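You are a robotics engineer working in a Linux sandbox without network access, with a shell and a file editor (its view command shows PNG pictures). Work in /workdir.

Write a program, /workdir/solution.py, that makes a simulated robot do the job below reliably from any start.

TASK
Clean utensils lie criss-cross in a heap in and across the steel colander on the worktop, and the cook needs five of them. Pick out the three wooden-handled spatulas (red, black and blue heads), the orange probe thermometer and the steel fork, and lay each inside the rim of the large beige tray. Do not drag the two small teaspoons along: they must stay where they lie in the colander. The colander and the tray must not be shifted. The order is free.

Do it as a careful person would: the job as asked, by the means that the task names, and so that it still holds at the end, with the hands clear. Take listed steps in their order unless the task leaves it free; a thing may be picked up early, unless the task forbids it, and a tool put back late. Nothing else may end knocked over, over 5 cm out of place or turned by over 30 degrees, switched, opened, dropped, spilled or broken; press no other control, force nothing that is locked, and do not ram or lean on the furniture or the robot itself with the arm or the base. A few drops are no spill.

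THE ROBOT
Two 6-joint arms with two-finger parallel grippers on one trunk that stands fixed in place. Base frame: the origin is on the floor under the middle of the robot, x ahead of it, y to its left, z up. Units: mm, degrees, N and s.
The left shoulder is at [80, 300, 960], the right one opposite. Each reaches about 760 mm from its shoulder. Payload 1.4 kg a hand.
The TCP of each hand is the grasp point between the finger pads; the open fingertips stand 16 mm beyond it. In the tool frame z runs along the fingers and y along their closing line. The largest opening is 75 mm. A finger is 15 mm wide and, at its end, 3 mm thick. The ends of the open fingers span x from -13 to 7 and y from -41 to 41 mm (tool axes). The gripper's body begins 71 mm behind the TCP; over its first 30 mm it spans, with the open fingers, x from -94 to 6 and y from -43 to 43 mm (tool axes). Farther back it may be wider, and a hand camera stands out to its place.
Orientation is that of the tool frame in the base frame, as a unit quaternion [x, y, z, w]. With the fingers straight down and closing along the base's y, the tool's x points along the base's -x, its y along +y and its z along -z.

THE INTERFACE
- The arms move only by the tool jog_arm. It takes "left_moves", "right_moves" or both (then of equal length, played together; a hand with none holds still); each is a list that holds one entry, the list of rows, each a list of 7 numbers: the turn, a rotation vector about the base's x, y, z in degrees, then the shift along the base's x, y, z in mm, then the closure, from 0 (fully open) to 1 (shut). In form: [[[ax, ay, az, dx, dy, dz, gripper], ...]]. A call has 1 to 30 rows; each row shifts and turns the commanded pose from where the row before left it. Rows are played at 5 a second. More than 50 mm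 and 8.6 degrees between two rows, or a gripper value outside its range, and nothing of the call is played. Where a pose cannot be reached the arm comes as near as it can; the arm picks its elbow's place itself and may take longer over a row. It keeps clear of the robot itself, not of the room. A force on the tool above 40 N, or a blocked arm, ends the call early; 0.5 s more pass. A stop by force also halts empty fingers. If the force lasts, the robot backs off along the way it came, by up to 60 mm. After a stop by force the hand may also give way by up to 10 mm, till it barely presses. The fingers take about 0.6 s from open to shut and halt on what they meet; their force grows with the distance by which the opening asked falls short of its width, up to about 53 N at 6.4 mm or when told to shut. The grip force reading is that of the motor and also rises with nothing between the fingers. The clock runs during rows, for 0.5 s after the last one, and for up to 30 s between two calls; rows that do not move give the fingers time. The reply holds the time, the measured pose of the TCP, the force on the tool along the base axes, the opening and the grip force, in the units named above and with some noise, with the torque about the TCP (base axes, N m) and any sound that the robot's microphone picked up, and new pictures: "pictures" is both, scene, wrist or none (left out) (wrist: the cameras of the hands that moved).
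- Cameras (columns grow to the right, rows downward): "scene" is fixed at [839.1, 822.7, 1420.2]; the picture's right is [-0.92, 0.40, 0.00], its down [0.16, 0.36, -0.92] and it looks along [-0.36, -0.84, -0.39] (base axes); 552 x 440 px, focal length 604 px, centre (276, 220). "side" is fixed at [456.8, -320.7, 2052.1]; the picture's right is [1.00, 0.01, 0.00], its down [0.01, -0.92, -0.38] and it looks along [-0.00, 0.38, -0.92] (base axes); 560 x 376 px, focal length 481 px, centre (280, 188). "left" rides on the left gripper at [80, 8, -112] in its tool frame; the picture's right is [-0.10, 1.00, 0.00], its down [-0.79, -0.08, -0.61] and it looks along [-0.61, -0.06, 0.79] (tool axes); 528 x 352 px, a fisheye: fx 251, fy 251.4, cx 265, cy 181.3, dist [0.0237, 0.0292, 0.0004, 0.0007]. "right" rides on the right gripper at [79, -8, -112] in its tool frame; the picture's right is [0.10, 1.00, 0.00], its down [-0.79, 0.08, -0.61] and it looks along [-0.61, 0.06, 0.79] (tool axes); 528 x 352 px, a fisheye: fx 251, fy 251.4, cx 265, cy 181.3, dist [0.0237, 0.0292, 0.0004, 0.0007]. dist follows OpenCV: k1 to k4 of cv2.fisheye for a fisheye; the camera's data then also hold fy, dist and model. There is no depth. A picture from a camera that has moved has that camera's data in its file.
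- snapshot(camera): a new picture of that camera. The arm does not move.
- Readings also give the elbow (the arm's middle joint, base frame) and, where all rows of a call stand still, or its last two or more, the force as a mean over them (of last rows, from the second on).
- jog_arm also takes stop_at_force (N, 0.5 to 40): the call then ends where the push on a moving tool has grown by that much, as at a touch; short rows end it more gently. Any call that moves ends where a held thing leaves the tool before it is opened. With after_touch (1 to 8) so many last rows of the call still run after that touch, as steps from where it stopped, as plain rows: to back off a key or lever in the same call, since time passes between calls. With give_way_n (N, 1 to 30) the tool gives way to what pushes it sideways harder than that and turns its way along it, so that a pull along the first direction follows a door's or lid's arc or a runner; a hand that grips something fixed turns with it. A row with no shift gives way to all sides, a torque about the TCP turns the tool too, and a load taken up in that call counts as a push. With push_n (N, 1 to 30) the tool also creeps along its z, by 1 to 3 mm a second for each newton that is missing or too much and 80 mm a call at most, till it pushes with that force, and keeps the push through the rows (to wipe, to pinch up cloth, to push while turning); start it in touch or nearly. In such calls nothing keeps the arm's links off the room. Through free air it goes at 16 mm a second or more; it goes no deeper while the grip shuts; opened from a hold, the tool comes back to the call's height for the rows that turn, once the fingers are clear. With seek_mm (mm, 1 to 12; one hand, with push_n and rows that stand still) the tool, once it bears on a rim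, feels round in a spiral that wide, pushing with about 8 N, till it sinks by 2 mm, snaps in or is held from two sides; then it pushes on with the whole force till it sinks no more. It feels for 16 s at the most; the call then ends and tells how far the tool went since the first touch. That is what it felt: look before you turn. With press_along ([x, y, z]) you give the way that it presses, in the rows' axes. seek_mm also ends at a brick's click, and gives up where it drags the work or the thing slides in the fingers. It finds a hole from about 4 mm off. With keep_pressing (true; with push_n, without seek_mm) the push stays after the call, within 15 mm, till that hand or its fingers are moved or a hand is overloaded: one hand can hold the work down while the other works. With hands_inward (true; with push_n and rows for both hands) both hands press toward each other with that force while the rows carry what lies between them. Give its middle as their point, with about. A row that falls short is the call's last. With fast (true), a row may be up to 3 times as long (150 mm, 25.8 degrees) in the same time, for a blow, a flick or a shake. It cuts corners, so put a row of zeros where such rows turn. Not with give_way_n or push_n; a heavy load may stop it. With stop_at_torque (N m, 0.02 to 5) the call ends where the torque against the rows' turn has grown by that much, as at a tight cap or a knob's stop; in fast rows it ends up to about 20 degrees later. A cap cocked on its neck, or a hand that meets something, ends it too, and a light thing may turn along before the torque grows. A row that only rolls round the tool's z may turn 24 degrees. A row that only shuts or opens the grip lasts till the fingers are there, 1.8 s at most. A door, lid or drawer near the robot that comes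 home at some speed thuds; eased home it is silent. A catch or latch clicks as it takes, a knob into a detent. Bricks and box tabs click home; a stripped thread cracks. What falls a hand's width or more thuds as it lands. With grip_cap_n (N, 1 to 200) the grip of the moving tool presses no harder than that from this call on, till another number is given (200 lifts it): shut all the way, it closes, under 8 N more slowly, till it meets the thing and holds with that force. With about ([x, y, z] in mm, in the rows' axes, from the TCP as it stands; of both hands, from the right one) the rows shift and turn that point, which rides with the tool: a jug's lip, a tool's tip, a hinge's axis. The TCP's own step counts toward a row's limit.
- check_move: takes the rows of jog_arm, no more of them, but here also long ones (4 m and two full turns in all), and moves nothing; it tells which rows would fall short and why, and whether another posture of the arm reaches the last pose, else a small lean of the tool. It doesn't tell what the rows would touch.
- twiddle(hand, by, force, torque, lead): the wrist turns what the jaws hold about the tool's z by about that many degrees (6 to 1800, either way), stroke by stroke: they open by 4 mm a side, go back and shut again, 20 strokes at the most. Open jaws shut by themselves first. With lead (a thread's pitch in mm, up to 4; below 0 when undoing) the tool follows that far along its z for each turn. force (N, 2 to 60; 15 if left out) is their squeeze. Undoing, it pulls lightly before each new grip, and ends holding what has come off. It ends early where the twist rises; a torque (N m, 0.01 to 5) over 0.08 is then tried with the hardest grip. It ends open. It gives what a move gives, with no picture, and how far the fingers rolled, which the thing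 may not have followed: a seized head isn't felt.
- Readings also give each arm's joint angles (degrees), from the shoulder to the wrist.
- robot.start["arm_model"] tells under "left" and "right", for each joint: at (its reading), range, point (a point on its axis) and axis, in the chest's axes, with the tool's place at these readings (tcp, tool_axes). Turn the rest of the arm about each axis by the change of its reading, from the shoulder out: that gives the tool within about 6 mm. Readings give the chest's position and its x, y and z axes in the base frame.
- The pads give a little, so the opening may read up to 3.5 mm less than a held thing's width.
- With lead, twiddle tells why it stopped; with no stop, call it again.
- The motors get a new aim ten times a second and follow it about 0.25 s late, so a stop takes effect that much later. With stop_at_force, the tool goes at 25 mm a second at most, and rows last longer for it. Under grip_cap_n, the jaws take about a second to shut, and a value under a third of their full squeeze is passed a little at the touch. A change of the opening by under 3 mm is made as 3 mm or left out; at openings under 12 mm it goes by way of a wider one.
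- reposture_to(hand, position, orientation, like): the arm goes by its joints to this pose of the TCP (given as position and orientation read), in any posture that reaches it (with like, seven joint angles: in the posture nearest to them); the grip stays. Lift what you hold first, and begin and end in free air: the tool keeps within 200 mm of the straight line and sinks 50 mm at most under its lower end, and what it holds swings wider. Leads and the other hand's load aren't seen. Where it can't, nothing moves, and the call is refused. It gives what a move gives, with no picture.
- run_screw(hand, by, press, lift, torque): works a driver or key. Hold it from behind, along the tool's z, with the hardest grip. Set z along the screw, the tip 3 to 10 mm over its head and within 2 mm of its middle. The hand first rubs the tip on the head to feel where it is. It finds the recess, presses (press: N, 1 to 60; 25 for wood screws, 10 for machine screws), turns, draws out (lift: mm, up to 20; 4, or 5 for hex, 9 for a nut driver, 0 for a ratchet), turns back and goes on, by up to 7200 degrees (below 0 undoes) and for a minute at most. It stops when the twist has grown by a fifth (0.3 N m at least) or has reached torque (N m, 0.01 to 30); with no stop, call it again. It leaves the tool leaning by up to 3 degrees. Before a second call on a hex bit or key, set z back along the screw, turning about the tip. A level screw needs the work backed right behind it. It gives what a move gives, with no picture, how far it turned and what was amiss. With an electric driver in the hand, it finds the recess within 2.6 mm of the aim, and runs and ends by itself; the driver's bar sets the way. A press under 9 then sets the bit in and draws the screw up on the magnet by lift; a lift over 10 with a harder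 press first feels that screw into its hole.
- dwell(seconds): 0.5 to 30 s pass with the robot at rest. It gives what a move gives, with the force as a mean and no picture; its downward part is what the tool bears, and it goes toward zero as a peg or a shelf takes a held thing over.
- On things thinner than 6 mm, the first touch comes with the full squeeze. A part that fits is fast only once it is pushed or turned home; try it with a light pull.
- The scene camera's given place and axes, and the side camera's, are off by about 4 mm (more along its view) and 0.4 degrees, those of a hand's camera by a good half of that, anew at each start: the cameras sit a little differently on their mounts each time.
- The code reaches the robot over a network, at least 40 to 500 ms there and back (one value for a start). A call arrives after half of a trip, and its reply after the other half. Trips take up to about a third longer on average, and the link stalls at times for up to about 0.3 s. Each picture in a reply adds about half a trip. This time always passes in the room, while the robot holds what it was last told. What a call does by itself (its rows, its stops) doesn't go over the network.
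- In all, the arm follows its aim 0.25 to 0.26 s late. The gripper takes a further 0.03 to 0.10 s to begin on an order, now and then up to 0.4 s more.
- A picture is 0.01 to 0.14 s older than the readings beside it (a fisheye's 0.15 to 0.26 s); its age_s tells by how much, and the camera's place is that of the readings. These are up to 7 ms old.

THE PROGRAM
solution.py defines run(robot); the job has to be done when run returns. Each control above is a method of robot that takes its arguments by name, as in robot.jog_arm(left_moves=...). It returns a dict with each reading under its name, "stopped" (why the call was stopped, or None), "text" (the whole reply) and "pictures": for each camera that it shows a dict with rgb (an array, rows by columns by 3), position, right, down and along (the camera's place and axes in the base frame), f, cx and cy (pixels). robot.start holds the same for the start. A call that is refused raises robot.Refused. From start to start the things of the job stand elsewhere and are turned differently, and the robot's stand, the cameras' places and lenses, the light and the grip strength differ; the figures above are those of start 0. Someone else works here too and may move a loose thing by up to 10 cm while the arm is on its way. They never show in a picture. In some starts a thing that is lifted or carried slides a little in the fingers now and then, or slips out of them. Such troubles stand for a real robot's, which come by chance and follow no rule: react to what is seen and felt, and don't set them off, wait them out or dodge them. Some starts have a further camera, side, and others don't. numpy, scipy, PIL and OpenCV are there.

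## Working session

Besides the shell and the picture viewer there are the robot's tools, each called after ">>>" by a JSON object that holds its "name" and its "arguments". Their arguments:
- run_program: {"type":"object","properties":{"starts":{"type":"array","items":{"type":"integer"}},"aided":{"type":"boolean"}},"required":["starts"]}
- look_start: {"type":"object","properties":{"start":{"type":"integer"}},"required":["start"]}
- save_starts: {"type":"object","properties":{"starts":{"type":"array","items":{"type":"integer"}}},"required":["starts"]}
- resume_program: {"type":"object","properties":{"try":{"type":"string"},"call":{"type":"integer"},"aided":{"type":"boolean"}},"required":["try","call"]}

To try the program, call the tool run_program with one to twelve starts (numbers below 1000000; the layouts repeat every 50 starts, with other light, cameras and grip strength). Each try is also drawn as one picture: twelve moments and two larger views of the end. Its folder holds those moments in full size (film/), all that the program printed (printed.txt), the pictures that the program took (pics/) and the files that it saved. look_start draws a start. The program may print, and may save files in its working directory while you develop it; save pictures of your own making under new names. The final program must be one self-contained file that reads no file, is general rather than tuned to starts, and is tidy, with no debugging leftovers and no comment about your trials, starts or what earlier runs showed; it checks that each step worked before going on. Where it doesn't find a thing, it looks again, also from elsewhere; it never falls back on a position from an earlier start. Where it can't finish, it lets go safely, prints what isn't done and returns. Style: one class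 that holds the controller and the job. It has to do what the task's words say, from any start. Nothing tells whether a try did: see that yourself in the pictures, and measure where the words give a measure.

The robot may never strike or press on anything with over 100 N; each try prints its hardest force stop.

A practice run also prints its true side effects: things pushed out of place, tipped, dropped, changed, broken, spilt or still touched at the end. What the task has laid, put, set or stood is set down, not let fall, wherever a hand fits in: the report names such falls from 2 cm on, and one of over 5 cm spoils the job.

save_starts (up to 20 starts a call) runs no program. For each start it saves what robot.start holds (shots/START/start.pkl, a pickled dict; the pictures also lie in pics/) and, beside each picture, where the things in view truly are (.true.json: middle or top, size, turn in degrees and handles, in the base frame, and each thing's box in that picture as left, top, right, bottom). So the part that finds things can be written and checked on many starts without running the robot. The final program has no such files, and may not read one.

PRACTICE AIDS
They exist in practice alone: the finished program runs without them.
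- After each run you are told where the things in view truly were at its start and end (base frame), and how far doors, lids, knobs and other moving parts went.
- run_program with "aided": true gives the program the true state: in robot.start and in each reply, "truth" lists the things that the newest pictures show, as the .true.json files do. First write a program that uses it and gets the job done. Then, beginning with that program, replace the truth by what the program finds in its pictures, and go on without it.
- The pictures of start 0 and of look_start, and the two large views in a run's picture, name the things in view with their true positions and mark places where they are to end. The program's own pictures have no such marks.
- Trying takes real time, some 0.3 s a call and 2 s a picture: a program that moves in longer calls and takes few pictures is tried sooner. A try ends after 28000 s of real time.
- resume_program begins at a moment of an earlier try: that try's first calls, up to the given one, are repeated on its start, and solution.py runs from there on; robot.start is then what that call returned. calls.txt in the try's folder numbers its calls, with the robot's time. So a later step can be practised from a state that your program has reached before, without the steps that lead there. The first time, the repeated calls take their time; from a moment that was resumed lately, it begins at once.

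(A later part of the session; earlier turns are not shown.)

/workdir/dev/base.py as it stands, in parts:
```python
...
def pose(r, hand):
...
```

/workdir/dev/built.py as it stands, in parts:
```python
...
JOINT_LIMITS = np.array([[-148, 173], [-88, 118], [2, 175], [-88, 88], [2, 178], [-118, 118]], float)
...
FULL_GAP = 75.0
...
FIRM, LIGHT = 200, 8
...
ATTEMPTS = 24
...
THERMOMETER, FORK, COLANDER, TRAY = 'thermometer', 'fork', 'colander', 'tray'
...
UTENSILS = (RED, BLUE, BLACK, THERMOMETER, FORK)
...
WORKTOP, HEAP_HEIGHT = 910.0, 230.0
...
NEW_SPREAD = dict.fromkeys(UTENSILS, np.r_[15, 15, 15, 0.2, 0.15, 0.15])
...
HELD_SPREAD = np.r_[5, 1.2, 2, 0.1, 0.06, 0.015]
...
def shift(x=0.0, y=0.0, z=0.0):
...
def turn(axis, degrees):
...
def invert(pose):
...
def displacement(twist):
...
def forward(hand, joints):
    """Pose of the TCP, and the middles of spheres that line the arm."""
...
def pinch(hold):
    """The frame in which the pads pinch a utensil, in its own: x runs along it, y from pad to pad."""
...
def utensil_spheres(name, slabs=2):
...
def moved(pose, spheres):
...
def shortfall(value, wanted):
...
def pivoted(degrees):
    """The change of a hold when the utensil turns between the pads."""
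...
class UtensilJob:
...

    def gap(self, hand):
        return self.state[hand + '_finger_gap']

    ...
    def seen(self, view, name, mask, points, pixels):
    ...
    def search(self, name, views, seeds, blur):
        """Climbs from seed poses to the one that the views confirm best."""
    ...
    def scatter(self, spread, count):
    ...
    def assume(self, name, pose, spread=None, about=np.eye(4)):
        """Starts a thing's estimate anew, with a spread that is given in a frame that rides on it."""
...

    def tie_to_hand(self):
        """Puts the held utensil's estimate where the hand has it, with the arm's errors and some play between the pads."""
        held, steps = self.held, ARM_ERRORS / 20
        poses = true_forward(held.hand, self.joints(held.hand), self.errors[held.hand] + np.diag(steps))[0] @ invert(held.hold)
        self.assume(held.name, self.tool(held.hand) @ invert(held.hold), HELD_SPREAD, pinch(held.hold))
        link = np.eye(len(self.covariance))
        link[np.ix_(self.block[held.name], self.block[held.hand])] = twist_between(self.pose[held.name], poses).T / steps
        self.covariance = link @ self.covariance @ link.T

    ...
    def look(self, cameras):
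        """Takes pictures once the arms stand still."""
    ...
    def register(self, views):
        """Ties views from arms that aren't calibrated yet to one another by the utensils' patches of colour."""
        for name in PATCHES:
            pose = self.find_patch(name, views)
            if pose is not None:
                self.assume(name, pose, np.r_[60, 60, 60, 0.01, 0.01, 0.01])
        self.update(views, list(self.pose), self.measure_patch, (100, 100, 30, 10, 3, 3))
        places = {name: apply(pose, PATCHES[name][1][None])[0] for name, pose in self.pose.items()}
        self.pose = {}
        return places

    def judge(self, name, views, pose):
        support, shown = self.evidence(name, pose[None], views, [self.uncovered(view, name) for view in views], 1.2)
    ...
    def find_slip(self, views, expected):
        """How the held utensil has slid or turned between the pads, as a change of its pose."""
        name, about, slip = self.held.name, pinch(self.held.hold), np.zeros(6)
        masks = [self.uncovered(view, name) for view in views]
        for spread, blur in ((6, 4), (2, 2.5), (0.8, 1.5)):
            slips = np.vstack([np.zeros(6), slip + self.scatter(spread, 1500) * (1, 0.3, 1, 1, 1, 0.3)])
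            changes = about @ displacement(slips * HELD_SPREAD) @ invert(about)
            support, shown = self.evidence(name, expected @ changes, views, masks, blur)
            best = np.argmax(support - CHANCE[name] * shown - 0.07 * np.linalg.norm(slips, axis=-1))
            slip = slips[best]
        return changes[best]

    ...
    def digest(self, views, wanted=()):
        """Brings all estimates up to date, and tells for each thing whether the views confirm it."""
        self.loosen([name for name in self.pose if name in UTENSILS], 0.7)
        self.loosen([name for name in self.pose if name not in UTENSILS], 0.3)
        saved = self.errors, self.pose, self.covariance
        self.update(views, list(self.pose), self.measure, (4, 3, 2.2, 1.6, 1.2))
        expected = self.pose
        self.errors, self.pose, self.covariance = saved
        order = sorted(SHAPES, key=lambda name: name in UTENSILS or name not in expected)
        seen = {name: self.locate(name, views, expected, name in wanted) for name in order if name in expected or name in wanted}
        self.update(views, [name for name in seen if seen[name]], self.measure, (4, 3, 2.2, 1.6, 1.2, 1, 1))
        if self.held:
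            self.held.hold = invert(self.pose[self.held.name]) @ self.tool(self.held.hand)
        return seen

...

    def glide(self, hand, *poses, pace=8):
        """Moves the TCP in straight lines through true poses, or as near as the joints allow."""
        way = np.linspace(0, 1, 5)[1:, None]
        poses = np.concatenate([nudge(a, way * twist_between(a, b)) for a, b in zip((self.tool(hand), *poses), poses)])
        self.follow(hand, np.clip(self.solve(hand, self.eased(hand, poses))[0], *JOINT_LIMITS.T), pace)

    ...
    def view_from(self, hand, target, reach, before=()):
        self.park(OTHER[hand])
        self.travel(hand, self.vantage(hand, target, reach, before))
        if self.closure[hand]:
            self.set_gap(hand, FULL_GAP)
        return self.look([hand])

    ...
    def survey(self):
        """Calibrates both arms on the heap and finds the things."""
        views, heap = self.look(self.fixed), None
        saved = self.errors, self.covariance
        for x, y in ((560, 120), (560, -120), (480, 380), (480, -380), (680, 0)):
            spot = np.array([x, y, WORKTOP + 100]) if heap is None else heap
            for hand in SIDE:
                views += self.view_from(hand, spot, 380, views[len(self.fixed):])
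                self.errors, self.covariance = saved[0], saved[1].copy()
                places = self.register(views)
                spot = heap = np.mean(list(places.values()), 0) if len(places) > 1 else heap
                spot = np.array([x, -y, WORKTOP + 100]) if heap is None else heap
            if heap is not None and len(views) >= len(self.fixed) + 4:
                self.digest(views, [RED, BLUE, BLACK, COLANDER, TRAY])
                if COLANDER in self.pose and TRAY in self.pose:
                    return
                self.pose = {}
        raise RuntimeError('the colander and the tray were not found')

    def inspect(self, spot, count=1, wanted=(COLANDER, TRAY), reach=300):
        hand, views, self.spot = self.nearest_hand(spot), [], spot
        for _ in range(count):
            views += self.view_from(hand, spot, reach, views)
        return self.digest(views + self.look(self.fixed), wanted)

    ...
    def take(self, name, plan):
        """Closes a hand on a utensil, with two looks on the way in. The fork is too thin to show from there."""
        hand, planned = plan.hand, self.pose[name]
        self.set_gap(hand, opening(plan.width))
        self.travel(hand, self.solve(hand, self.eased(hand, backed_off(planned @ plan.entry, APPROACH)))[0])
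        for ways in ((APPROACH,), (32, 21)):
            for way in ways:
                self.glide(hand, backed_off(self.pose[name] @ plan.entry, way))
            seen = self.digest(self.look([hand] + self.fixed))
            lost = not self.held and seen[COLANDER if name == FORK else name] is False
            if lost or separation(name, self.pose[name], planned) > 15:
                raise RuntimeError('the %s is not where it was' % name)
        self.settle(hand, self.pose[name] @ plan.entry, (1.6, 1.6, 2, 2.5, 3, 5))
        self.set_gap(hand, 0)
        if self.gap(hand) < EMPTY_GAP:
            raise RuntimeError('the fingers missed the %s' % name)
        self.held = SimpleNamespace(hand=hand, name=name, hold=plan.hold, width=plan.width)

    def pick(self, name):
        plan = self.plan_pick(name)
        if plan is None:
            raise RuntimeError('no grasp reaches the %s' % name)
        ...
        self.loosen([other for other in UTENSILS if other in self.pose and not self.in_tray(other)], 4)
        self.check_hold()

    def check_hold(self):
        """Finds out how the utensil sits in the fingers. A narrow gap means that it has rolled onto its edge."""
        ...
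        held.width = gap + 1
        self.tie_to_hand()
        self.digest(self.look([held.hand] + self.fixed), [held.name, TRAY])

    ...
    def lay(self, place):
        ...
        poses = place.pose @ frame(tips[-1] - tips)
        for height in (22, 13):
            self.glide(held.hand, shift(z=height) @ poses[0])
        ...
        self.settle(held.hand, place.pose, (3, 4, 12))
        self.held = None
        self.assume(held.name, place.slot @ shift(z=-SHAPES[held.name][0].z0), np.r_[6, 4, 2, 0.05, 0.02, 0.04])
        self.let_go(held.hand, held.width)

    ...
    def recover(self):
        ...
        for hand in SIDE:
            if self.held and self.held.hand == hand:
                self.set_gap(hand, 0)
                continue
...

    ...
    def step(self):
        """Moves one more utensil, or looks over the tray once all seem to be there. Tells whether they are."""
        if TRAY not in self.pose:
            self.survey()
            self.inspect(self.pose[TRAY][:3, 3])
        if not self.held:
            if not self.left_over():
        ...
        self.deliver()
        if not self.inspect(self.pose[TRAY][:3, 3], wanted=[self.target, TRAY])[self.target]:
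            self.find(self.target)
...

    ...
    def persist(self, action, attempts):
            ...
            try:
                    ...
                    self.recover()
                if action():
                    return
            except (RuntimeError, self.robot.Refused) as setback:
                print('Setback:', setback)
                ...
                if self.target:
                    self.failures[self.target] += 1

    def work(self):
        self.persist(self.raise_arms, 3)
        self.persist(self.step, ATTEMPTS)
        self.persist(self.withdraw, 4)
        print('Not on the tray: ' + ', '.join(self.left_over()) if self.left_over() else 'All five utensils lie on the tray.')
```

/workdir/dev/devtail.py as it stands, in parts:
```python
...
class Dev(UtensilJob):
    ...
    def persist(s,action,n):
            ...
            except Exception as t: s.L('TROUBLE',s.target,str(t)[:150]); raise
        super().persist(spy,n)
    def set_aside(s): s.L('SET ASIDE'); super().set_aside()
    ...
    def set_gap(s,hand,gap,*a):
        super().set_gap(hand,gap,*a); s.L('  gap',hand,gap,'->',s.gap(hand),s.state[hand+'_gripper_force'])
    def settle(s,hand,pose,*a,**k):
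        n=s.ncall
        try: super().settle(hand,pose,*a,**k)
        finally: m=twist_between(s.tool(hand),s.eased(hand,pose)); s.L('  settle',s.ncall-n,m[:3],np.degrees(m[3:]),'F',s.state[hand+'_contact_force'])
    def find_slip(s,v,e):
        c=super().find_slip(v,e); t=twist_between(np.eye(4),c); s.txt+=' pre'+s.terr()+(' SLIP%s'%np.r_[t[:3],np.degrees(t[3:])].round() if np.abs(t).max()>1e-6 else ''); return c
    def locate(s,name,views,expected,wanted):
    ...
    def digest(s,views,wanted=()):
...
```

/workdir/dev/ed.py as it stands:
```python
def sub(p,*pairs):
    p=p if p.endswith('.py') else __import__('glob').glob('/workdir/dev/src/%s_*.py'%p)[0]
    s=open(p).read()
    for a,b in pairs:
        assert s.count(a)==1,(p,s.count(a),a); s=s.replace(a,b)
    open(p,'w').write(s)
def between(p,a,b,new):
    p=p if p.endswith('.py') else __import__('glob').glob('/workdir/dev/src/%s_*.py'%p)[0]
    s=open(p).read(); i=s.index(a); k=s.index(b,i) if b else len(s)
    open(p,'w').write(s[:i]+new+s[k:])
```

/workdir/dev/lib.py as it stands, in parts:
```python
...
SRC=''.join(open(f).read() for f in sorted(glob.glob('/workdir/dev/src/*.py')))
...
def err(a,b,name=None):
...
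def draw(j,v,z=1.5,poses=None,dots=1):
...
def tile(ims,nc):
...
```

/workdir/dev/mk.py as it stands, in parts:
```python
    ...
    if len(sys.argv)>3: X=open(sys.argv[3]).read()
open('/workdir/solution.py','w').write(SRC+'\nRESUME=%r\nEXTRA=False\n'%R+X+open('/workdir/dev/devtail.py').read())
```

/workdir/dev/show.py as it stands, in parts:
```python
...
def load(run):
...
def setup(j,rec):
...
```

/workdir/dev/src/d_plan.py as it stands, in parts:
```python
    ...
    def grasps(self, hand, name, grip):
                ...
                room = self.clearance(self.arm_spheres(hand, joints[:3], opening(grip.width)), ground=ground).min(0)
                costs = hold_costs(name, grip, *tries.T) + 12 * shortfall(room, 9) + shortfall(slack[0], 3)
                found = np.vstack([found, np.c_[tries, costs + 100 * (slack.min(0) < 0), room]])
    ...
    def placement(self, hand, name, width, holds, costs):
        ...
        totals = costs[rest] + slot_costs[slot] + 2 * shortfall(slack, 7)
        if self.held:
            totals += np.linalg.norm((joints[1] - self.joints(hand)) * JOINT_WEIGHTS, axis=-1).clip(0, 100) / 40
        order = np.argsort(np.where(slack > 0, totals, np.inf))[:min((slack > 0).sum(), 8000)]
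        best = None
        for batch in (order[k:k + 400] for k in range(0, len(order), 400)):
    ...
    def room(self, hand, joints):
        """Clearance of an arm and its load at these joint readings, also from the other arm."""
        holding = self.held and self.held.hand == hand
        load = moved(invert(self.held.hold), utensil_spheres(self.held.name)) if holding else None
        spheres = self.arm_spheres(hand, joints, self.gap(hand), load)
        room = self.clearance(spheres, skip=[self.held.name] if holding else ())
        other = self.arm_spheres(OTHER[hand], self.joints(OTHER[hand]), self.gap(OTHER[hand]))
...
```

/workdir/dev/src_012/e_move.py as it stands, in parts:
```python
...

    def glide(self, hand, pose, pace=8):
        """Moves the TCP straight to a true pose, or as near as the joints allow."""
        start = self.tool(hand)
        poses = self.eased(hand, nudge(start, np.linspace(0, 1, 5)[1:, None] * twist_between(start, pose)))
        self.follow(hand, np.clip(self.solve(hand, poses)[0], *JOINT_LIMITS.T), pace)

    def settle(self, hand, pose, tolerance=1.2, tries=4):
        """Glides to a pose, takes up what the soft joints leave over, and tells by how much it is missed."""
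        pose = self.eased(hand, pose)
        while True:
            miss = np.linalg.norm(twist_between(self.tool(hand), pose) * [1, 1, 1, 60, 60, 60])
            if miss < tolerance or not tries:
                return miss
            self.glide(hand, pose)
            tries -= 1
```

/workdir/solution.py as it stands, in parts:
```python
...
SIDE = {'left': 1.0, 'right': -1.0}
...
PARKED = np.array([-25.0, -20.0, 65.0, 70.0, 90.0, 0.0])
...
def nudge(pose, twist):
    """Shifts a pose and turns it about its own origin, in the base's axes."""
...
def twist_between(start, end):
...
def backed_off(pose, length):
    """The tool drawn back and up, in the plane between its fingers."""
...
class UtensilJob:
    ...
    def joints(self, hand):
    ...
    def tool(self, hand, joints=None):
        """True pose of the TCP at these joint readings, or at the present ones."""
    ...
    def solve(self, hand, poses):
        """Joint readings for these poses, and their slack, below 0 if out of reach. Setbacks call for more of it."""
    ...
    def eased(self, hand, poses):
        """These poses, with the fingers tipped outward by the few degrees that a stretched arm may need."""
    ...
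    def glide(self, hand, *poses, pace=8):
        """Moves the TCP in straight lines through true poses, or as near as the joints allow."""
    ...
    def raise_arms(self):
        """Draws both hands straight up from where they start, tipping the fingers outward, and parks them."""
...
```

```bash
cd /workdir/dev; python - <<'E'
from lib import *
for run,lo,hi in (('016_start111',49,57),('016_start119',48,56),('016_start119',366,374),('016_start73',213,221)):
    M=pickle.load(open('/workdir/runs/%s/moves.pkl'%run,'rb'))
    print(run)
    for n,h,q0,g,q1,pace,st,sh,held in M:
        if lo<n<=hi: print(n,g.round(0),(q1-g).round(1),(forward(h,q1)[0]-forward(h,g)[0])[:3,3].round(),'S'*sh)
E
grep -A6 LAY /workdir/runs/016_start95/log.txt | grep -E "LAY|settle|JOG" | cut -c1-150; python show.py 016_start95 0:0123
```

```text
016_start111
50 [40. 46. 34. 27. 89.  1.] [ 0.   0.3 -1.2  0.4  0.2 -0. ] [ 0. -0.  4.] 
51 [40. 47. 33. 27. 89.  1.] [-0.1 -0.4  1.6 -0.3 -0.2  0.1] [-1. -1. -7.] 
52 [40. 48. 33. 26. 89.  1.] [-0.1 -0.6  0.9 -0.8 -0.1 -0.1] [-0. -1.  3.] 
53 [40. 48. 33. 26. 89.  1.] [ 0.  -0.4 -0.2 -0.1 -0.1 -0.1] [-1. -0.  7.] 
54 [40. 48. 33. 26. 89.  1.] [-0.1  0.2 -0.6  0.2  0.2  0.1] [ 1. -1.  2.] 
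55 [40. 48. 33. 26. 89.  1.] [ 0.  -0.1  0.7  0.  -0.3  0.1] [-1.  1. -4.] 
56 [40. 48. 33. 26. 89.  1.] [ 0.   0.5 -1.7  0.7  0.3 -0. ] [ 1. -0.  5.] 
57 [40. 48. 33. 26. 89.  1.] [ 0.  -0.1  1.6 -0.8  0.  -0. ] [ 0.  1. -8.] 
016_start119
49 [  7.  42.  30.  61.  64. -25.] [-0.1  2.1 -4.3  2.5 -0.  -0.1] [ 1. -0.  0.] 
50 [  7.  42.  30.  60.  64. -25.] [-0.  -1.1  3.3 -1.5 -0.  -0. ] [-1. -0. -7.] 
51 [  7.  42.  32.  59.  64. -25.] [-0.2  0.5 -2.7  1.5 -0.1 -0.1] [-1. -1.  9.] 
52 [  7.  42.  32.  59.  64. -25.] [-0.1 -0.7  2.  -0.8  0.1 -0. ] [-1. -1. -4.] 
53 [  7.  42.  32.  59.  64. -25.] [ 0.1  0.9 -0.2 -0.3  0.1  0.3] [ 3.  2. -6.] 
54 [  7.  42.  32.  59.  64. -25.] [ 0.  -1.2  0.7 -0.1 -0.2 -0.1] [-4.  0.  7.] 
55 [  7.  42.  32.  59.  64. -25.] [ 0.   1.2 -1.1  0.5 -0.  -0. ] [ 2.  1. -5.] 
56 [  7.  42.  32.  59.  64. -25.] [ 0.1 -0.6 -0.  -0.3  0.2  0.1] [-1.  1.  7.] 
016_start119
367 [ 17.  51.  29.  65. 100.  59.] [ 0.  -0.4  0.4 -0.6 -0.1 -0.3] [1. 1. 3.] 
368 [ 17.  52.  29.  64. 100.  59.] [-0.   0.7 -1.6  0.7  0.2  0.1] [ 1. -0.  2.] 
369 [ 17.  52.  29.  64. 100.  59.] [ 0.1 -0.5  1.6 -0.3 -0.   0.2] [-3.  0. -4.] 
370 [ 17.  52.  29.  64. 100.  59.] [-0.  -0.7  1.  -0.8 -0.1 -0.1] [0. 0. 2.] 
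371 [ 17.  52.  29.  64. 100.  59.] [-0.   2.4 -6.   3.9 -0.  -0.1] [-1. -0.  5.] 
372 [ 17.  52.  29.  64. 100.  59.] [-0.1 -0.4  2.  -1.9  0.1 -0.1] [ 3. -1. -5.] 
373 [ 17.  52.  29.  64. 100.  59.] [ 0.2 -0.9  0.8 -0.4  0.2 -0.1] [-1.  1.  5.] 
374 [ 17.  52.  29.  64. 100.  59.] [-0.   0.6  1.1 -0.7  0.1  0.3] [  1.   0. -11.] 
016_start73
214 [ 61.  42.  34.  60. 103.  15.] [ 0.   0.3  0.9  0.1 -0.1 -0.2] [-1. -1. -9.] 
215 [ 61.  42.  36.  58. 103.  15.] [-0.1 -0.5 -0.6  0.3 -0.1 -0.1] [-0. -1.  8.] 
216 [ 61.  42.  37.  57. 103.  15.] [-0.1 -0.5  0.  -0.1 -0.1 -0. ] [ 0. -1.  5.] 
217 [ 61.  42.  37.  57. 103.  15.] [ 0.   0.4  0.3 -0.3  0.3  0.2] [ 1.  1. -5.] 
218 [ 61.  42.  37.  57. 103.  15.] [ 0.   0.2 -0.1  0.2 -0.2 -0. ] [-1.  0. -2.] 
219 [ 61.  42.  37.  57. 103.  15.] [ 0.  -0.2 -0.2 -0.2 -0.  -0. ] [0. 0. 3.] 
220 [ 61.  42.  37.  57. 103.  15.] [ 0.  -0.1 -1.3  0.7  0.1 -0. ] [-0. -1.  7.] 
221 [ 61.  42.  37.  57. 103.  15.] [ 0.   0.1  1.1 -0.6  0.2 -0. ] [ 0. -0. -7.] 
[115 661] LAY cost 3.0 piv 24 [ 0.   0.3  9.5  2.5  0.3 47.3  8.3] [  0. -80.   0.] 0
[124 687]   settle 4 [-2.1 -0.8 -2.9] [-0.2  0.7 -0.1] F [0.5, 0.9, 4.4]
[169 841] LAY cost 6.1 piv -8 [14.  12.1 11.4  2.3  3.5  6.9  8.5] [ 0. 76. -0.] 180
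[178 865]   settle 4 [-1.7  0.4 -3. ] [0.2 0.4 0.1] F [1.3, -1.1, 1.1]
[234 1046] LAY cost 3.6 piv 16 [ 0.   0.3  7.6  2.   1.6 44.1  8.5] [0. 0. 0.] 0
[243 1072]   settle 4 [-0.3 -1.4 -2. ] [-0.2  0.5  0. ] F [-2.0, -1.0, 5.1]
[295 1239] LAY cost 2.0 piv 8 [-7.  -2.9  5.6  1.7  0.  49.   7.5] [-28. -40.   0.] -0
[303 1271]   settle 3 [-0.7 -1.  -1.9] [-0.4  0.3  0. ] F [-4.0, -1.0, 0.4]
[357 1468] LAY cost 2.7 piv 0 [14.  11.6 12.3  1.   0.9  9.6  5.8] [42. 44.  0.] 180
[363 1491]   settle 4 [ 0.3 -0.8 -0.4] [ 0.2 -0.1 -0.1] F [-5.3, 5.4, -0.5]
```

View /workdir/dev/v.png

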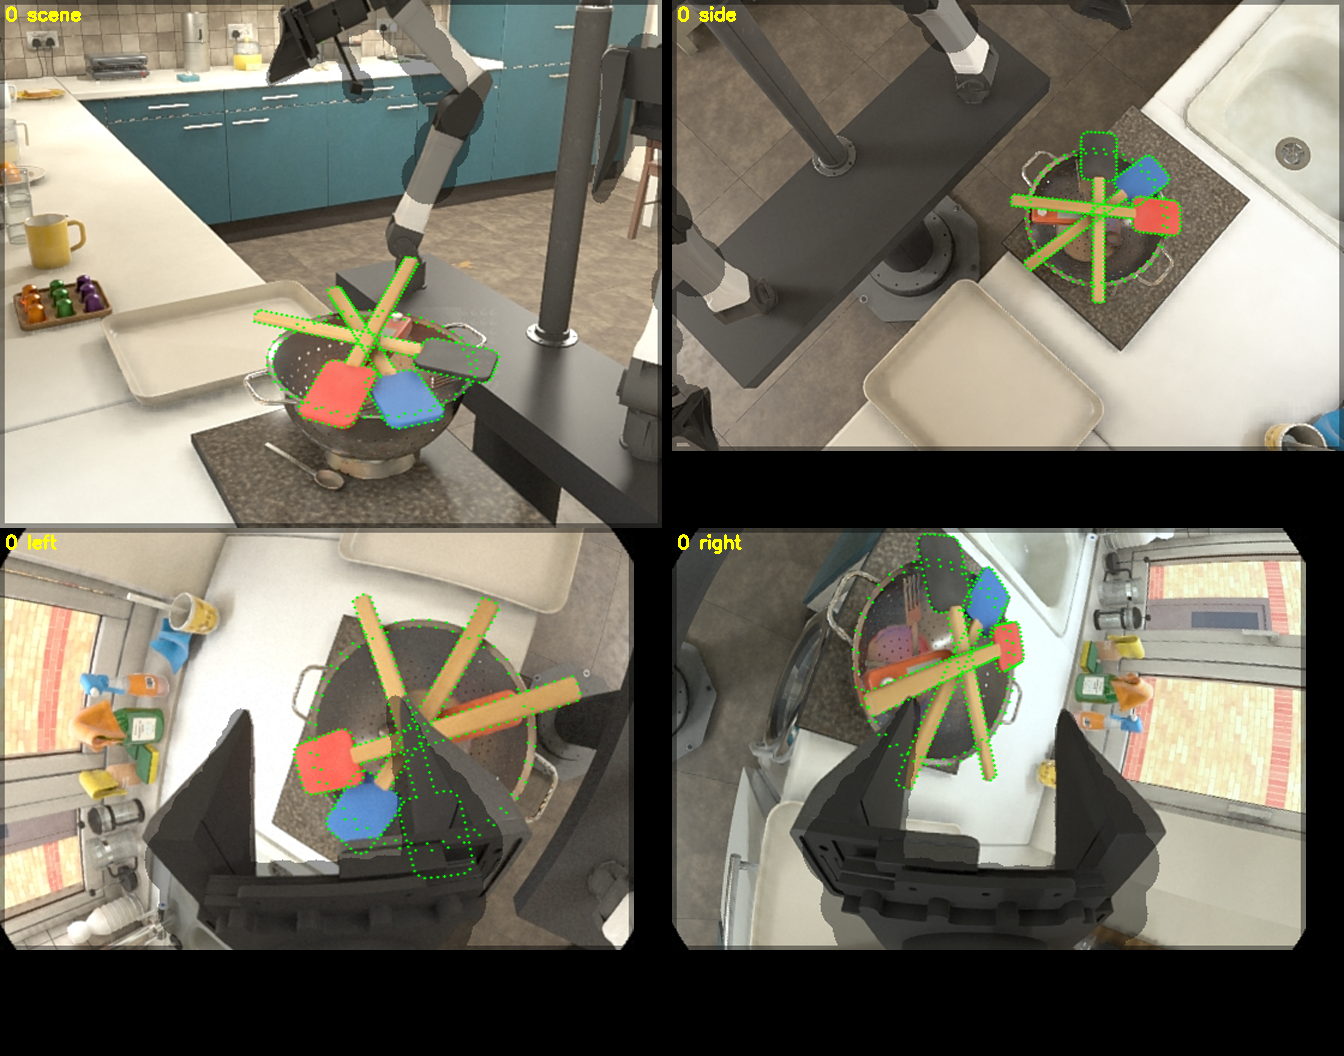

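```bash
cd /workdir/dev; cat > t6.py <<'E'
from show import *
j,recs=load('016_start95')
T=recs[5]['after'][TRAY]; print(T[:3,3])
for k in (0,1,4):
    rec=recs[k]; vs=setup(j,rec); j.pose={n:p for n,p in rec['after'].items() if n!=TRAY}
    print(k,[ (v.camera,round(j.judge(TRAY,[v],T).quality,2),round(j.judge(TRAY,[v],T).shown,2)) for v in vs])
    for seeds,b in ((j.seeds(TRAY,vs),8),(T@displacement(j.scatter(NEW_SPREAD[TRAY],1500)),5)):
        r=j.search(TRAY,vs,seeds,b); print('  ',r.pose[:3,3],r.score,r.quality,r.shown)
E
python t6.py; grep -h " D0 " /workdir/runs/01[26]*/log.txt | cut -c1-130
```

```text
[ 503.93 -142.14  909.02]
0 [('scene', np.float64(0.56), np.float64(0.78)), ('side', np.float64(0.62), np.float64(0.68)), ('left', np.float64(0.24), np.float64(0.38)), ('right', np.float64(0.12), np.float64(0.38)), ('left', np.float64(-0.31), np.float64(0.57)), ('right', np.float64(0.45), np.float64(0.22))]
   [ 501.84 -142.03  905.16] 0.29126524544478566 0.3961464274376631 3.025
   [ 501.94 -141.51  906.29] 0.2514284136237798 0.3845340256541967 3.025
1 [('scene', np.float64(0.56), np.float64(0.78)), ('side', np.float64(0.59), np.float64(0.68)), ('left', np.float64(0.22), np.float64(0.38)), ('right', np.float64(0.11), np.float64(0.38)), ('left', np.float64(-0.34), np.float64(0.57)), ('right', np.float64(0.49), np.float64(0.22)), ('left', np.float64(-0.34), np.float64(0.72)), ('right', np.float64(0.6), np.float64(0.32))]
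   [772.71 330.41 908.4 ] -0.1797947153760701 0.2513367572379574 3.4499999999999997
   [ 498.94 -136.65  888.32] 0.08873941312612799 0.348830762799039 4.025
4 [('scene', np.float64(0.57), np.float64(0.78)), ('side', np.float64(0.66), np.float64(0.68)), ('left', np.float64(0.61), np.float64(0.4)), ('right', np.float64(0.56), np.float64(0.15)), ('left', np.float64(0.56), np.float64(0.28)), ('right', np.float64(0.29), np.float64(0.52))]
   [ 504.49 -142.85  907.81] 1.0257632640414784 0.6513135162476672 2.825
   [ 504.55 -142.73  907.9 ] 1.0234426851794596 0.6524282747991064 2.825
[20 100] D0 sslrlr  red>NEW0.74() blu>NEW0.78() bla>NEW0.69() col>NEW0.63() tra>NEW0.51()  
[21 119] D0 sslrlr  red>NEW0.62() blu>NEW0.64() bla>NEW0.69() col>NEW0.67() tra>NEW0.54()  
[22 115] D0 sslrlr  red>NEW0.73() blu>NEW0.71() bla>NEW0.73() col>NEW0.68() tra>NEW0.63()  
[21 103] D0 sslrlr  red>NEW0.73() blu>NEW0.73() bla>NEW0.72() col>NEW0.70() tra>NEW0.57()  
[20 116] D0 sslrlr  red>NEW0.75() blu>NEW0.77() bla>NEW0.78() col>NEW0.71() tra>NEW0.68()  
[22 111] D0 sslrlr  red>NEW0.69() blu>NEW0.69() bla>NEW0.71() col>NEW0.68() tra>NEW0.56()  
[20 126] D0 sslrlr  red>NEW0.60() blu>NEW0.72() bla>NEW0.62() col>NEW0.72() tra>NEW0.57()  
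[20 127] D0 sslrlr  red>NEW0.77() blu>NEW0.73() bla>NEW0.77() col>NEW0.71() tra>NEW0.54()  
[21 120] D0 sslrlr  red>NEW0.67() blu>NEW0.70() bla>NEW0.64() col>NEW0.61() tra>NEW0.67()  
[22 118] D0 sslrlr  red>NEW0.75() blu>NEW0.77() bla>NEW0.78() col>NEW0.71() tra>NEW0.65()  
[22 127] D0 sslrlr  red>NEW0.61() blu>NEW0.65() bla>NEW0.74() col>NEW0.66() tra>NEW0.54()  
[20 108] D0 sslrlr  red>NEW0.69() blu>NEW0.65() bla>NEW0.78() col>NEW0.71() tra>NEW0.66()  
[20 121] D0 sslrlr  red>NEW0.68() blu>NEW0.64() bla>NEW0.67() col>NEW0.63() tra!!  
[22 128] D0 sslrlr  red>NEW0.74() blu>NEW0.71() bla>NEW0.80() col>NEW0.74() tra>NEW0.58()  
```

```bash
cd /workdir/dev; cat > t7.py <<'E'
from show import *
j,recs=load('016_start95'); T=recs[5]['after'][TRAY]; rec=recs[1]; vs=setup(j,rec); ims=[]
for i in (3,4,6):
    ims.append(draw(j,vs[i],1,{TRAY:T},2)); m=vs[i].free; ims.append(cv2.cvtColor((m*255).astype('u1'),8)//2+(vs[i].maps['busy'][...,None]*127).astype('u1'))
cv2.imwrite('v.png',tile(ims,2))
E
python t7.py
```

```text
(no output)
```

View /workdir/dev/v.png

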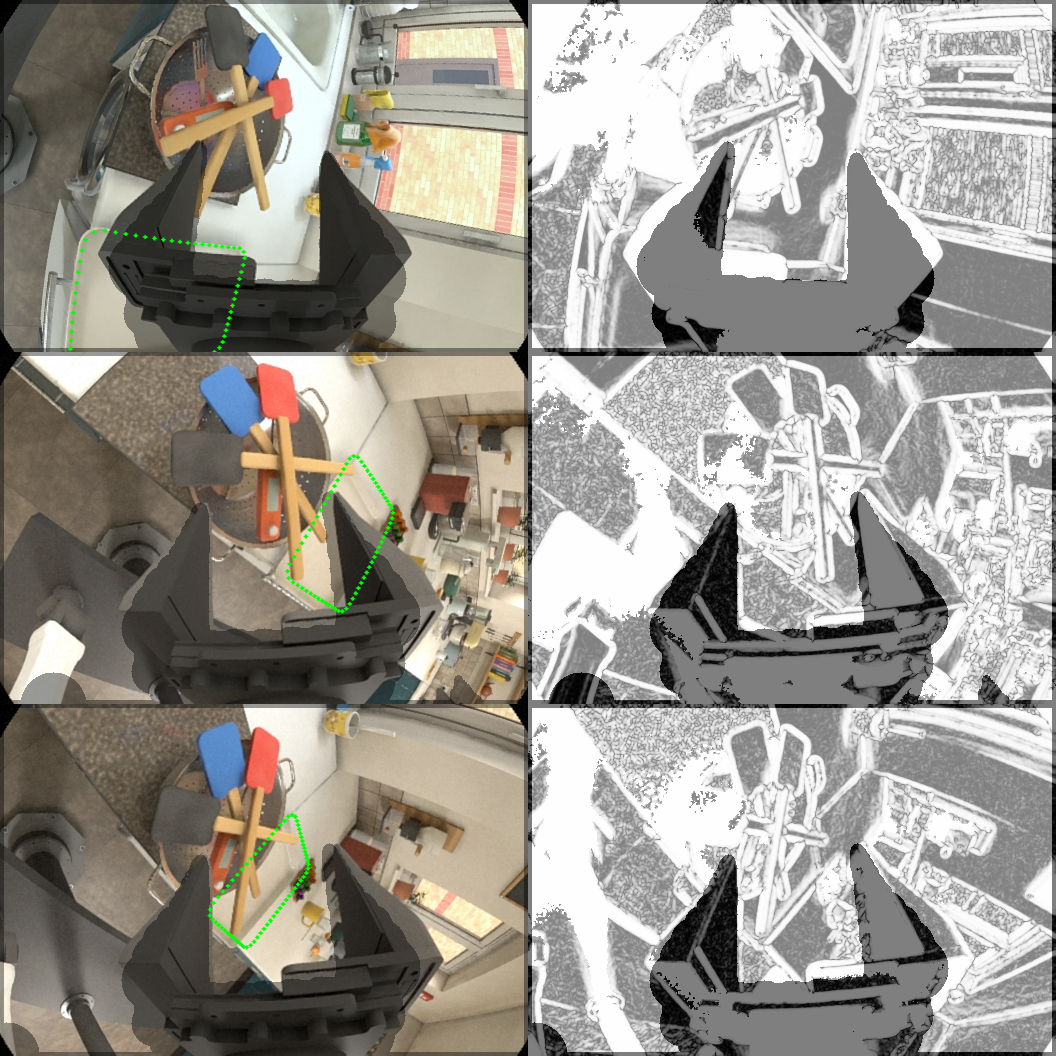

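```bash
cd /workdir/dev; cat > e4_tail.py <<'E'

import pickle
class T(UtensilJob):
    def follow(self,*a):
        super().follow(*a); self.trace.append(self.tool(a[0])); self.qs.append(self.joints(a[0]))
    def trim(s,h,P,lam,gain):
        q=s.joints(h); T0=s.tool(h); W=np.r_[1,1,1,40,40,40]
        J=twist_between(T0,s.tool(h,q+np.eye(6)*.1)).T*10*W[:,None]
        dq=np.linalg.solve(J.T@J+np.diag(np.square(lam)),J.T@(W*twist_between(T0,s.eased(h,P))))
        s.follow(h,(q+gain*dq)[None],8)
def run(robot):
    j=T(robot); j.trace=[]; j.qs=[]; j.raise_arms(); log=[]
    V={'D1':((.3,60,.7,.5,.5,.3),1),'D2':((.3,60,12,.5,.5,.3),1),'D3':((.3,60,.7,.5,.5,.3),.65),'D4':((.3,60,4,.5,.5,.3),.8)}
    for h in SIDE:
        for ci,(el,sh,pitch,q4) in enumerate(((70,22,65,75),(34,46,20,89),(33,42,45,64),(29,50,50,100))):
            for name in V:
              for rep in range(3):
                rng=np.random.default_rng(ci*10+rep)
                q=np.array([-14.,sh,el,90+pitch-sh-el,q4,0]); P=forward(h,q)[0]
                j.follow(h,np.vstack([q+rng.normal(0,3,6)+[0,-12,6,0,0,0],j.solve(h,j.eased(h,backed_off(P,60)))[0]]),26); j.trace=[]; j.qs=[]
                P=nudge(P,np.r_[rng.normal(0,2,3),0,0,0])
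                for w in (32,21,11,5): j.glide(h,backed_off(P,w))
                n=len(j.trace); j.glide(h,P)
                for _ in range(5):
                    if np.linalg.norm((j.tool(h)-j.eased(h,P))[:3,3])<1.5: break
                    j.trim(h,P,*V[name])
                j.state=robot.dwell(seconds=.7); j.trace.append(j.tool(h))
                log.append((h,ci,name,n,twist_between(j.eased(h,P),np.array(j.trace)),np.array(j.qs)))
        j.follow(h,PARKED[None],26)
    pickle.dump(log,open('e2.pkl','wb'))
E
python - <<'E'
from lib import *
open('/workdir/solution.py','w').write(SRC+open('e4_tail.py').read())
for el,sh,pitch,q4 in ((70,22,65,75),(34,46,20,89),(33,42,45,64),(29,50,50,100)):
    q=np.array([-14.,sh,el,90+pitch-sh-el,q4,0]); print(forward('left',q)[0][:3,3])
E
```

```text
[ 482.87  361.07 1024.93]
[ 692.82  454.79 1121.48]
[ 606.1   361.03 1088.4 ]
[ 606.45  466.01 1024.89]
```

>>> {"name": "run_program", "arguments": {"starts": [290], "aided": true}}

```text
start 290: the program ran to its end; ended at 1155 s after 882 calls; force stops 0; side effects: none; picture: runs/017_start290/film.png
truly, at the start (base frame, mm): silicone spatula middle [526.0, 112.0, 1075.0], turned 39.0 degrees; serving tray middle [605.0, -238.0, 924.0], turned 0.0 degrees; turner middle [532.0, 106.0, 1065.0], turned 130.0 degrees; dough scraper middle [528.0, 105.0, 1054.0], turned 80.0 degrees; probe thermometer middle [559.0, 125.0, 1010.0], turned 36.0 degrees; fork middle [513.0, 129.0, 995.0], turned 143.0 degrees; dishwasher power button middle [482.0, -416.0, 771.0], slid to -0.0 (shut 0.0, open 2.0); dishwasher program dial middle [473.0, -475.0, 777.0], turned to 0.0 degrees (shut 0.0, open 240.0); granite board middle [569.0, 178.0, 916.0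], turned 0.0 degrees; washing machine start button middle [539.0, -156.0, 760.0], slid to -0.0 (shut 0.0, open 2.0); colander middle [528.0, 110.0, 986.0], turned 0.0 degrees; thermometer button middle [492.0, 68.0, 974.0], slid to -0.0 (shut 0.0, open 4.0); washing machine program dial middle [531.0, 102.0, 776.0], turned to -0.0 degrees (shut 0.0, open 315.0); washing machine soap drawer middle [622.0, 280.0, 770.0], slid to 0.0 (shut 0.0, open 200.0); teaspoon middle [619.0, 110.0, 929.0], turned 110.0 degrees; washing machine power button middle [539.0, -51.0, 760.0], slid to -0.0 (shut 0.0, open 2.0)
truly, at the end (base frame, mm): silicone spatula middle [526.0, 112.0, 1075.0], turned 39.0 degrees; serving tray middle [605.0, -238.0, 924.0], turned 0.0 degrees; turner middle [532.0, 106.0, 1065.0], turned 130.0 degrees; dough scraper middle [528.0, 105.0, 1054.0], turned 80.0 degrees; probe thermometer middle [559.0, 125.0, 1010.0], turned 36.0 degrees; fork middle [513.0, 129.0, 995.0], turned 143.0 degrees
truly, parts that move: dishwasher power button slides from 0 (shut) to 2 (open) mm: -0 at the start, -0 to -0 on the way, -0 at the end; dishwasher program dial turns from 0 (shut) to 240 (open) degrees: 0 at the start, 0 to 0 on the way, 0 at the end; washing machine start button slides from 0 (shut) to 2 (open) mm: -0 at the start, -0 to -0 on the way, -0 at the end; thermometer button slides from 0 (shut) to 4 (open) mm: -0 at the start, -0 to -0 on the way, -0 at the end; washing machine program dial turns from 0 (shut) to 315 (open) degrees: -0 at the start, -0 to -0 on the way, -0 at the end; washing machine soap drawer slides from 0 (shut) to 200 (open) mm: 0 at the start, 0 to 0 on the way, 0 at the end; washing machine power button slides from 0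 (shut) to 2 (open) mm: -0 at the start, -0 to -0 on the way, -0 at the end
```

```bash
cd /workdir/dev; cat > an8.py <<'E'
import pickle,numpy as np,sys,glob
np.set_printoptions(precision=1,suppress=True,linewidth=200)
log=pickle.load(open(glob.glob('/workdir/runs/%s*/e2.pkl'%sys.argv[1])[0],'rb'))
for name in sorted({l[2] for l in log}):
    L=[l for l in log if l[2]==name and l[1]>0]
    fin=np.array([np.linalg.norm(l[4][-1,:3]) for l in L]); ang=[np.degrees(np.linalg.norm(l[4][-1,3:])) for l in L]
    low=[l[4][l[3]+1:,2].min() for l in L]; first=[l[4][l[3],2] for l in L]
    print(name,'final',np.sort(fin)[[8,12,15,16,17]],'ang',np.percentile(ang,[50,100]),'low',np.sort(low)[:5],'first z',np.percentile(first,[0,25,50,75,100]),'trims',np.mean([len(l[4])-l[3]-2 for l in L]).round(1))
    for l in sorted(L,key=lambda l:-len(l[4]))[:4]: print('    ',l[0][0],l[1],' '.join('(%.0f %.0f)'%tuple(t[[0,2]]) for t in l[4][l[3]-1:-1]),' dq',' '.join('[%.1f %.1f %.1f]'%tuple(d[1:4]) for d in np.diff(l[5][l[3]:],axis=0)))
E
python an8.py 017
```

```text
D1 final [0.9 1.3 2.  3.  8.7] ang [0.3 1.1] low [-13.8  -9.7  -9.5  -8.6  -8.3] first z [-6.5 -0.9  0.7  3.1 14.3] trims 1.8
     l 1 (-3 3) (-0 3) (1 -7) (-1 4) (1 -3) (-0 2) (0 -2)  dq [-0.6 3.0 -1.9] [0.7 -3.5 2.4] [-0.5 2.4 -1.7] [1.1 -3.3 2.2] [-0.1 0.8 -0.2]
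     r 1 (-3 2) (-3 14) (1 3) (1 -14) (-1 11) (1 -7) (-0 3)  dq [1.2 -0.1 -0.2] [0.0 2.5 -0.8] [0.3 -4.7 2.2] [0.0 2.9 -1.1] [-0.1 -1.5 0.7]
     r 1 (-3 8) (-1 5) (0 -4) (1 -3) (1 -3) (-2 7) (1 -8)  dq [0.6 0.1 0.5] [0.2 -0.2 -0.4] [0.0 -0.2 0.2] [-0.2 -1.5 1.2] [0.4 1.8 -1.0]
     r 3 (1 -0) (-1 4) (-1 5) (0 -10) (0 12) (1 1)  dq [0.1 -0.5 0.2] [0.1 2.9 -1.8] [0.2 -4.6 2.4] [0.6 0.9 -0.3]
D2 final [1.5 3.4 6.3 7.9 8.3] ang [1.3 5.4] low [-14.4  -9.3  -8.9  -8.   -7.8] first z [-12.   -6.9  -0.4   1.3  11.5] trims 3.6
     l 1 (-3 7) (1 -8) (6 -8) (6 2) (4 -0) (2 -3) (3 -1)  dq [0.4 0.3 -1.8] [0.7 -2.8 1.2] [-0.4 0.7 0.2] [0.2 -0.5 1.3] [0.2 -0.7 0.2]
     l 3 (-2 -0) (-1 1) (-0 6) (-3 6) (-3 4) (-2 10) (-5 4)  dq [0.3 -1.5 0.6] [-0.5 0.5 0.4] [-0.4 1.1 -0.7] [0.9 -2.8 1.4] [-0.3 1.4 -0.1]
     l 3 (-4 2) (0 8) (-2 -1) (0 -0) (1 1) (-0 -3) (1 -3)  dq [0.8 -0.4 1.2] [0.1 0.2 -0.9] [0.7 -1.7 1.0] [0.3 0.2 0.3] [-0.1 0.5 -0.9]
     l 3 (-2 5) (1 -1) (0 -9) (3 -6) (2 2) (2 0) (-0 -5)  dq [-0.3 2.3 -1.4] [-0.4 0.8 -1.4] [0.8 -2.9 1.8] [-0.2 0.3 0.3] [-0.9 2.6 -1.2]
D3 final [1.3 1.4 1.8 2.4 8.2] ang [0.3 0.8] low [-8.2 -8.  -6.7 -3.1 -2.7] first z [-7.  -2.   1.8  3.2 13.8] trims 2.2
     l 1 (-2 -0) (-1 5) (0 2) (-0 -2) (1 -2) (0 2) (-1 -3)  dq [0.1 0.6 -0.7] [0.0 0.4 0.2] [-0.2 0.7 -0.9] [0.4 -1.7 1.1] [-0.3 1.2 -0.1]
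     r 2 (-1 -4) (-0 3) (0 2) (1 3) (-0 5) (1 -3) (-1 -2)  dq [0.0 0.0 0.0] [0.0 -0.1 -0.1] [-0.1 -0.3 0.4] [0.1 1.4 -0.9] [-0.2 0.1 0.3]
     r 3 (1 9) (-2 -0) (2 -8) (0 -8) (-1 3) (-0 -1) (0 8)  dq [1.8 -1.6 0.2] [-0.3 0.4 0.1] [-0.3 -1.7 1.2] [0.0 0.9 -0.7] [-0.3 -1.2 0.4]
     l 1 (-4 8) (2 -4) (2 -8) (1 -2) (1 -2) (1 1)  dq [0.7 -1.1 1.3] [0.4 -1.9 1.2] [0.2 -0.4 0.2] [-0.2 0.0 -0.2]
D4 final [ 1.3  2.7  6.3  9.  10.8] ang [0.4 2.6] low [-13.3 -11.1  -7.9  -5.9  -5.6] first z [-13.6  -2.8   1.7   3.6   7.7] trims 2.9
     l 3 (-1 6) (0 -4) (1 -3) (1 5) (-2 1) (-1 -1) (1 -4)  dq [0.0 -0.1 -0.2] [0.8 -3.1 1.7] [-0.2 0.8 0.4] [-0.3 1.1 -0.9] [-0.1 0.9 -0.9]
     r 2 (-2 2) (-1 7) (-2 6) (-1 -3) (-0 0) (-1 1) (0 1)  dq [0.2 -0.8 1.2] [0.1 1.2 -0.5] [-0.5 0.8 -1.0] [0.0 -0.1 0.0] [0.0 0.1 -0.2]
     r 2 (-2 3) (-1 5) (-2 9) (-2 4) (0 7) (-2 -4) (0 -4)  dq [-0.5 -0.3 0.3] [0.0 0.3 0.3] [0.7 -1.6 0.3] [-0.1 1.9 0.0] [0.1 0.4 -1.0]
     r 2 (-1 -8) (-1 8) (-2 3) (-2 11) (-0 -3) (-1 -2) (0 -3)  dq [-0.2 0.8 0.2] [-0.2 -1.3 0.4] [0.2 1.9 -0.7] [0.1 0.0 0.0] [0.0 0.5 -0.7]
```

```bash
cd /workdir/dev; python - <<'E'
from ed import *
between('e','    def glide(',None,'''    def glide(self, hand, pose, pace=8):
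        """Moves the TCP straight to a true pose, or as near as the joints allow."""
        start = self.tool(hand)
        poses = self.eased(hand, nudge(start, np.linspace(0, 1, 5)[1:, None] * twist_between(start, pose)))
        self.follow(hand, np.clip(self.solve(hand, poses)[0], *JOINT_LIMITS.T), pace)

    def settle(self, hand, legs, tolerances):
        """Glides through poses and corrects the last one. The joints stick and slip, so each correction is partial."""
        for pose in legs:
            self.glide(hand, pose)
        for tolerance in tolerances:
            miss = twist_between(self.tool(hand), self.eased(hand, legs[-1]))
            if np.linalg.norm(miss * [1, 1, 1, 60, 60, 60]) < tolerance:
                return
            self.glide(hand, nudge(self.tool(hand), 0.65 * miss))
        raise RuntimeError('the %s hand did not get to its place' % hand)
''')
sub('f',("        self.settle(hand, self.pose[name] @ plan.entry, (1.6, 1.6, 2, 2.5, 3, 5))\n",
 "        self.settle(hand, [backed_off(self.pose[name] @ plan.entry, way) for way in (12, 5, 0)], np.geomspace(1.5, 5, 10))\n"))
between('f','        for height in (22, 13):','        self.held = None\n        self.assume(held.name, place.slot','''        self.settle(held.hand, shift(z=(22, 13)) @ poses[0], (6, 8, 10, 14))
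        if place.pivot:
            self.glide(held.hand, shift(z=8) @ poses[0])
            self.set_gap(held.hand, 0, LIGHT)
            self.follow(held.hand, self.solve(held.hand, shift(z=9) @ poses)[0], 8)
            held.hold = held.hold @ pivoted(place.pivot)
        self.settle(held.hand, shift(z=(6, 1.5)) @ place.pose, (5, 6, 8, 10, 14))
''')
sub('f',('"""Calibrates both arms on the heap and finds the things."""','"""Calibrates both arms on the heap, and finds the colander and what else shows from there."""'),
("""                if COLANDER in self.pose and TRAY in self.pose:
                    return
                self.pose = {}
        raise RuntimeError('the colander and the tray were not found')
""","""                if COLANDER in self.pose:
                    return True
        self.errors, self.covariance, self.pose = *saved, {}
        raise RuntimeError('the colander was not found')

    def find_tray(self):
        \"\"\"Looks for the tray where it was last seen, else on both sides of the colander.\"\"\"
        spots = [self.pose[TRAY][:3, 3]] if TRAY in self.pose else []
        spots += [np.array([520, np.clip(self.pose[COLANDER][1, 3] + y, -500, 500), WORKTOP]) for y in (-350, 350, -550, 550)]
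        if not any(self.inspect(spot, 1, [TRAY], 340)[TRAY] for spot in spots):
            raise RuntimeError('the tray was not found')
        return True
"""),
("                self.errors, self.covariance = saved[0], saved[1].copy()\n","                self.errors, self.covariance, self.pose = saved[0], saved[1].copy(), {}\n"),
("                views += self.view_from(hand, spot, 380, views[len(self.fixed):])\n                self.errors, self.covariance, self.pose = saved[0], saved[1].copy(), {}\n",
 "                self.pose = {}\n                views += self.view_from(hand, spot, 380, views[len(self.fixed):])\n                self.errors, self.covariance = saved[0], saved[1].copy()\n"),
("        if self.closure[hand]:\n            self.set_gap(hand, FULL_GAP)","        if self.closure[hand] and not self.holds(hand):\n            self.set_gap(hand, FULL_GAP)"),
("def inspect(self, spot, count=1, wanted=(COLANDER, TRAY), reach=300):","def inspect(self, spot, count, wanted, reach=300):"),
("self.inspect(self.pose[TRAY][:3, 3], wanted=[self.target, TRAY])","self.inspect(self.pose[TRAY][:3, 3], 1, [self.target, TRAY])"),
("""        self.tie_to_hand()
        self.digest(self.look([held.hand] + self.fixed), [held.name, TRAY])""","""        return self.digest(self.look([held.hand] + self.fixed), [held.name, TRAY])"""),
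("""            self.check_hold()
            looked = True
""","""            looked = self.check_hold()[TRAY] is not False
            if not looked:
                self.find_tray()
"""),
("""        if TRAY not in self.pose:
            self.survey()
            self.inspect(self.pose[TRAY][:3, 3])
""",""),
("            if self.held and self.held.hand == hand:\n","            if self.holds(hand):\n"),
("""                if action():
                    return
""","""                if action():
                    return True
"""),
("""                    self.failures[self.target] += 1
""","""                    self.failures[self.target] += 1
        return False
"""),
("""        self.persist(self.raise_arms, 3)
        self.persist(self.step, ATTEMPTS)
""","""        if all(self.persist(action, 3) for action in (self.raise_arms, self.survey, self.find_tray)):
            self.persist(self.step, ATTEMPTS)
"""),
)
sub('bb',("    def gap(self, hand):","    def holds(self, hand):\n        return self.held is not None and self.held.hand == hand\n\n    def gap(self, hand):"))
sub('c',("    def tie_to_hand(self):","    def tie_to_hand(self, play):"),("invert(held.hold), HELD_SPREAD, pinch(held.hold))","invert(held.hold), play * HELD_SPREAD, pinch(held.hold))"),
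("        saved = self.errors, self.pose, self.covariance\n","        if self.held:\n            self.tie_to_hand(1 if self.held.name in wanted else 0.5)\n        saved = self.errors, self.pose, self.covariance\n"),
("0.07 * np.linalg.norm(slips","0.1 * np.linalg.norm(slips"))
sub('d',("+ shortfall(slack[0], 3)","+ 2 * shortfall(slack[0], 8)"),
("""        holding = self.held and self.held.hand == hand
        load = moved(invert(self.held.hold), utensil_spheres(self.held.name)) if holding else None""","""        load = moved(invert(self.held.hold), utensil_spheres(self.held.name)) if self.holds(hand) else None"""),
("skip=[self.held.name] if holding else ()","skip=[self.held.name] if self.holds(hand) else ()"))
sub('devtail.py',("def settle(s,hand,pose,*a,**k):","def settle(s,hand,pose,*a,**k):"),("s.eased(hand,pose)); s.L","s.eased(hand,pose[-1])); s.L"),
 ("if np.abs(t).max()>1e-6 else ''","if np.abs(t*[1,1,1,30,60,60]).max()>4 else ''"),("        super().persist(spy,n)","        return super().persist(spy,n)"))
E
python mk.py
cat > tmv.py <<'E'
# offline: does digest recover when a thing (with contents) has moved?  tmv.py run
from show import *
rng=np.random.default_rng(1)
for run in sys.argv[1:]:
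    j,recs=load(run)
    for k,rec in enumerate(recs):
        if k<2 or TRAY not in rec['wanted'] or rng.random()>.3: continue
        what=TRAY if rec['held'] or COLANDER not in rec['wanted'] or rng.random()<.3 else COLANDER
        vs=setup(j,rec); j.spot=rec['post']['spot']; a=rng.uniform(0,7); d=rng.uniform(12,100); P=j.pose[what]
        M=shift(d*np.cos(a),d*np.sin(a))@P@turn('z',rng.uniform(-15,15))@invert(P); names=[what]+[n for n in UTENSILS if n in j.pose and not(j.held and j.held.name==n) and np.linalg.norm((j.pose[n]-P)[:3,3])<150]
        for n in names: j.pose[n]=M@j.pose[n]
        t=time.time(); seen=j.digest(vs,rec['wanted'])
        print(run,k,''.join(v.camera[0] for v in vs),'H' if j.held else '',what,'%.0f'%d,' '.join('%s%.0f%s'%(n[:3],err(j.pose[n],rec['after'][n],n),{True:'',False:'!',None:'?'}[seen[n]]) for n in j.pose if n in rec['after'] and (n in names or err(j.pose[n],rec['after'][n],n)>3)),'%.0fs'%(time.time()-t),flush=True)
E
(python tmv.py 016_start73 016_start114 > /tmp/a.txt 2>&1 &); python tmv.py 016_start95 016_start136; sleep 20; cat /tmp/a.txt
```

```text
016_start73 6 rss H tray 39 tra1 1s
016_start73 12 lss H tray 59 red352? tra388 2s
016_start73 18 rss H tray 30 red1 bla2 tra1 1s
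016_start73 20 llss  colander 97 col0 2s
016_start73 26 rss H tray 97 red99! blu98! bla98! tra98! 2s
016_start73 27 rss H tray 80 red86! blu87! bla86 tra87! 3s
016_start73 29 lllss  colander 17 col0 4sTraceback (most recent call last):
  File "/workdir/dev/tmv.py", line 9, in <module>
    vs=setup(j,rec); j.spot=rec['post']['spot']; a=rng.uniform(0,7); d=rng.uniform(12,100); P=j.pose[what]
                                                                                              ~~~~~~^^^^^^
KeyError: 'colander'
```

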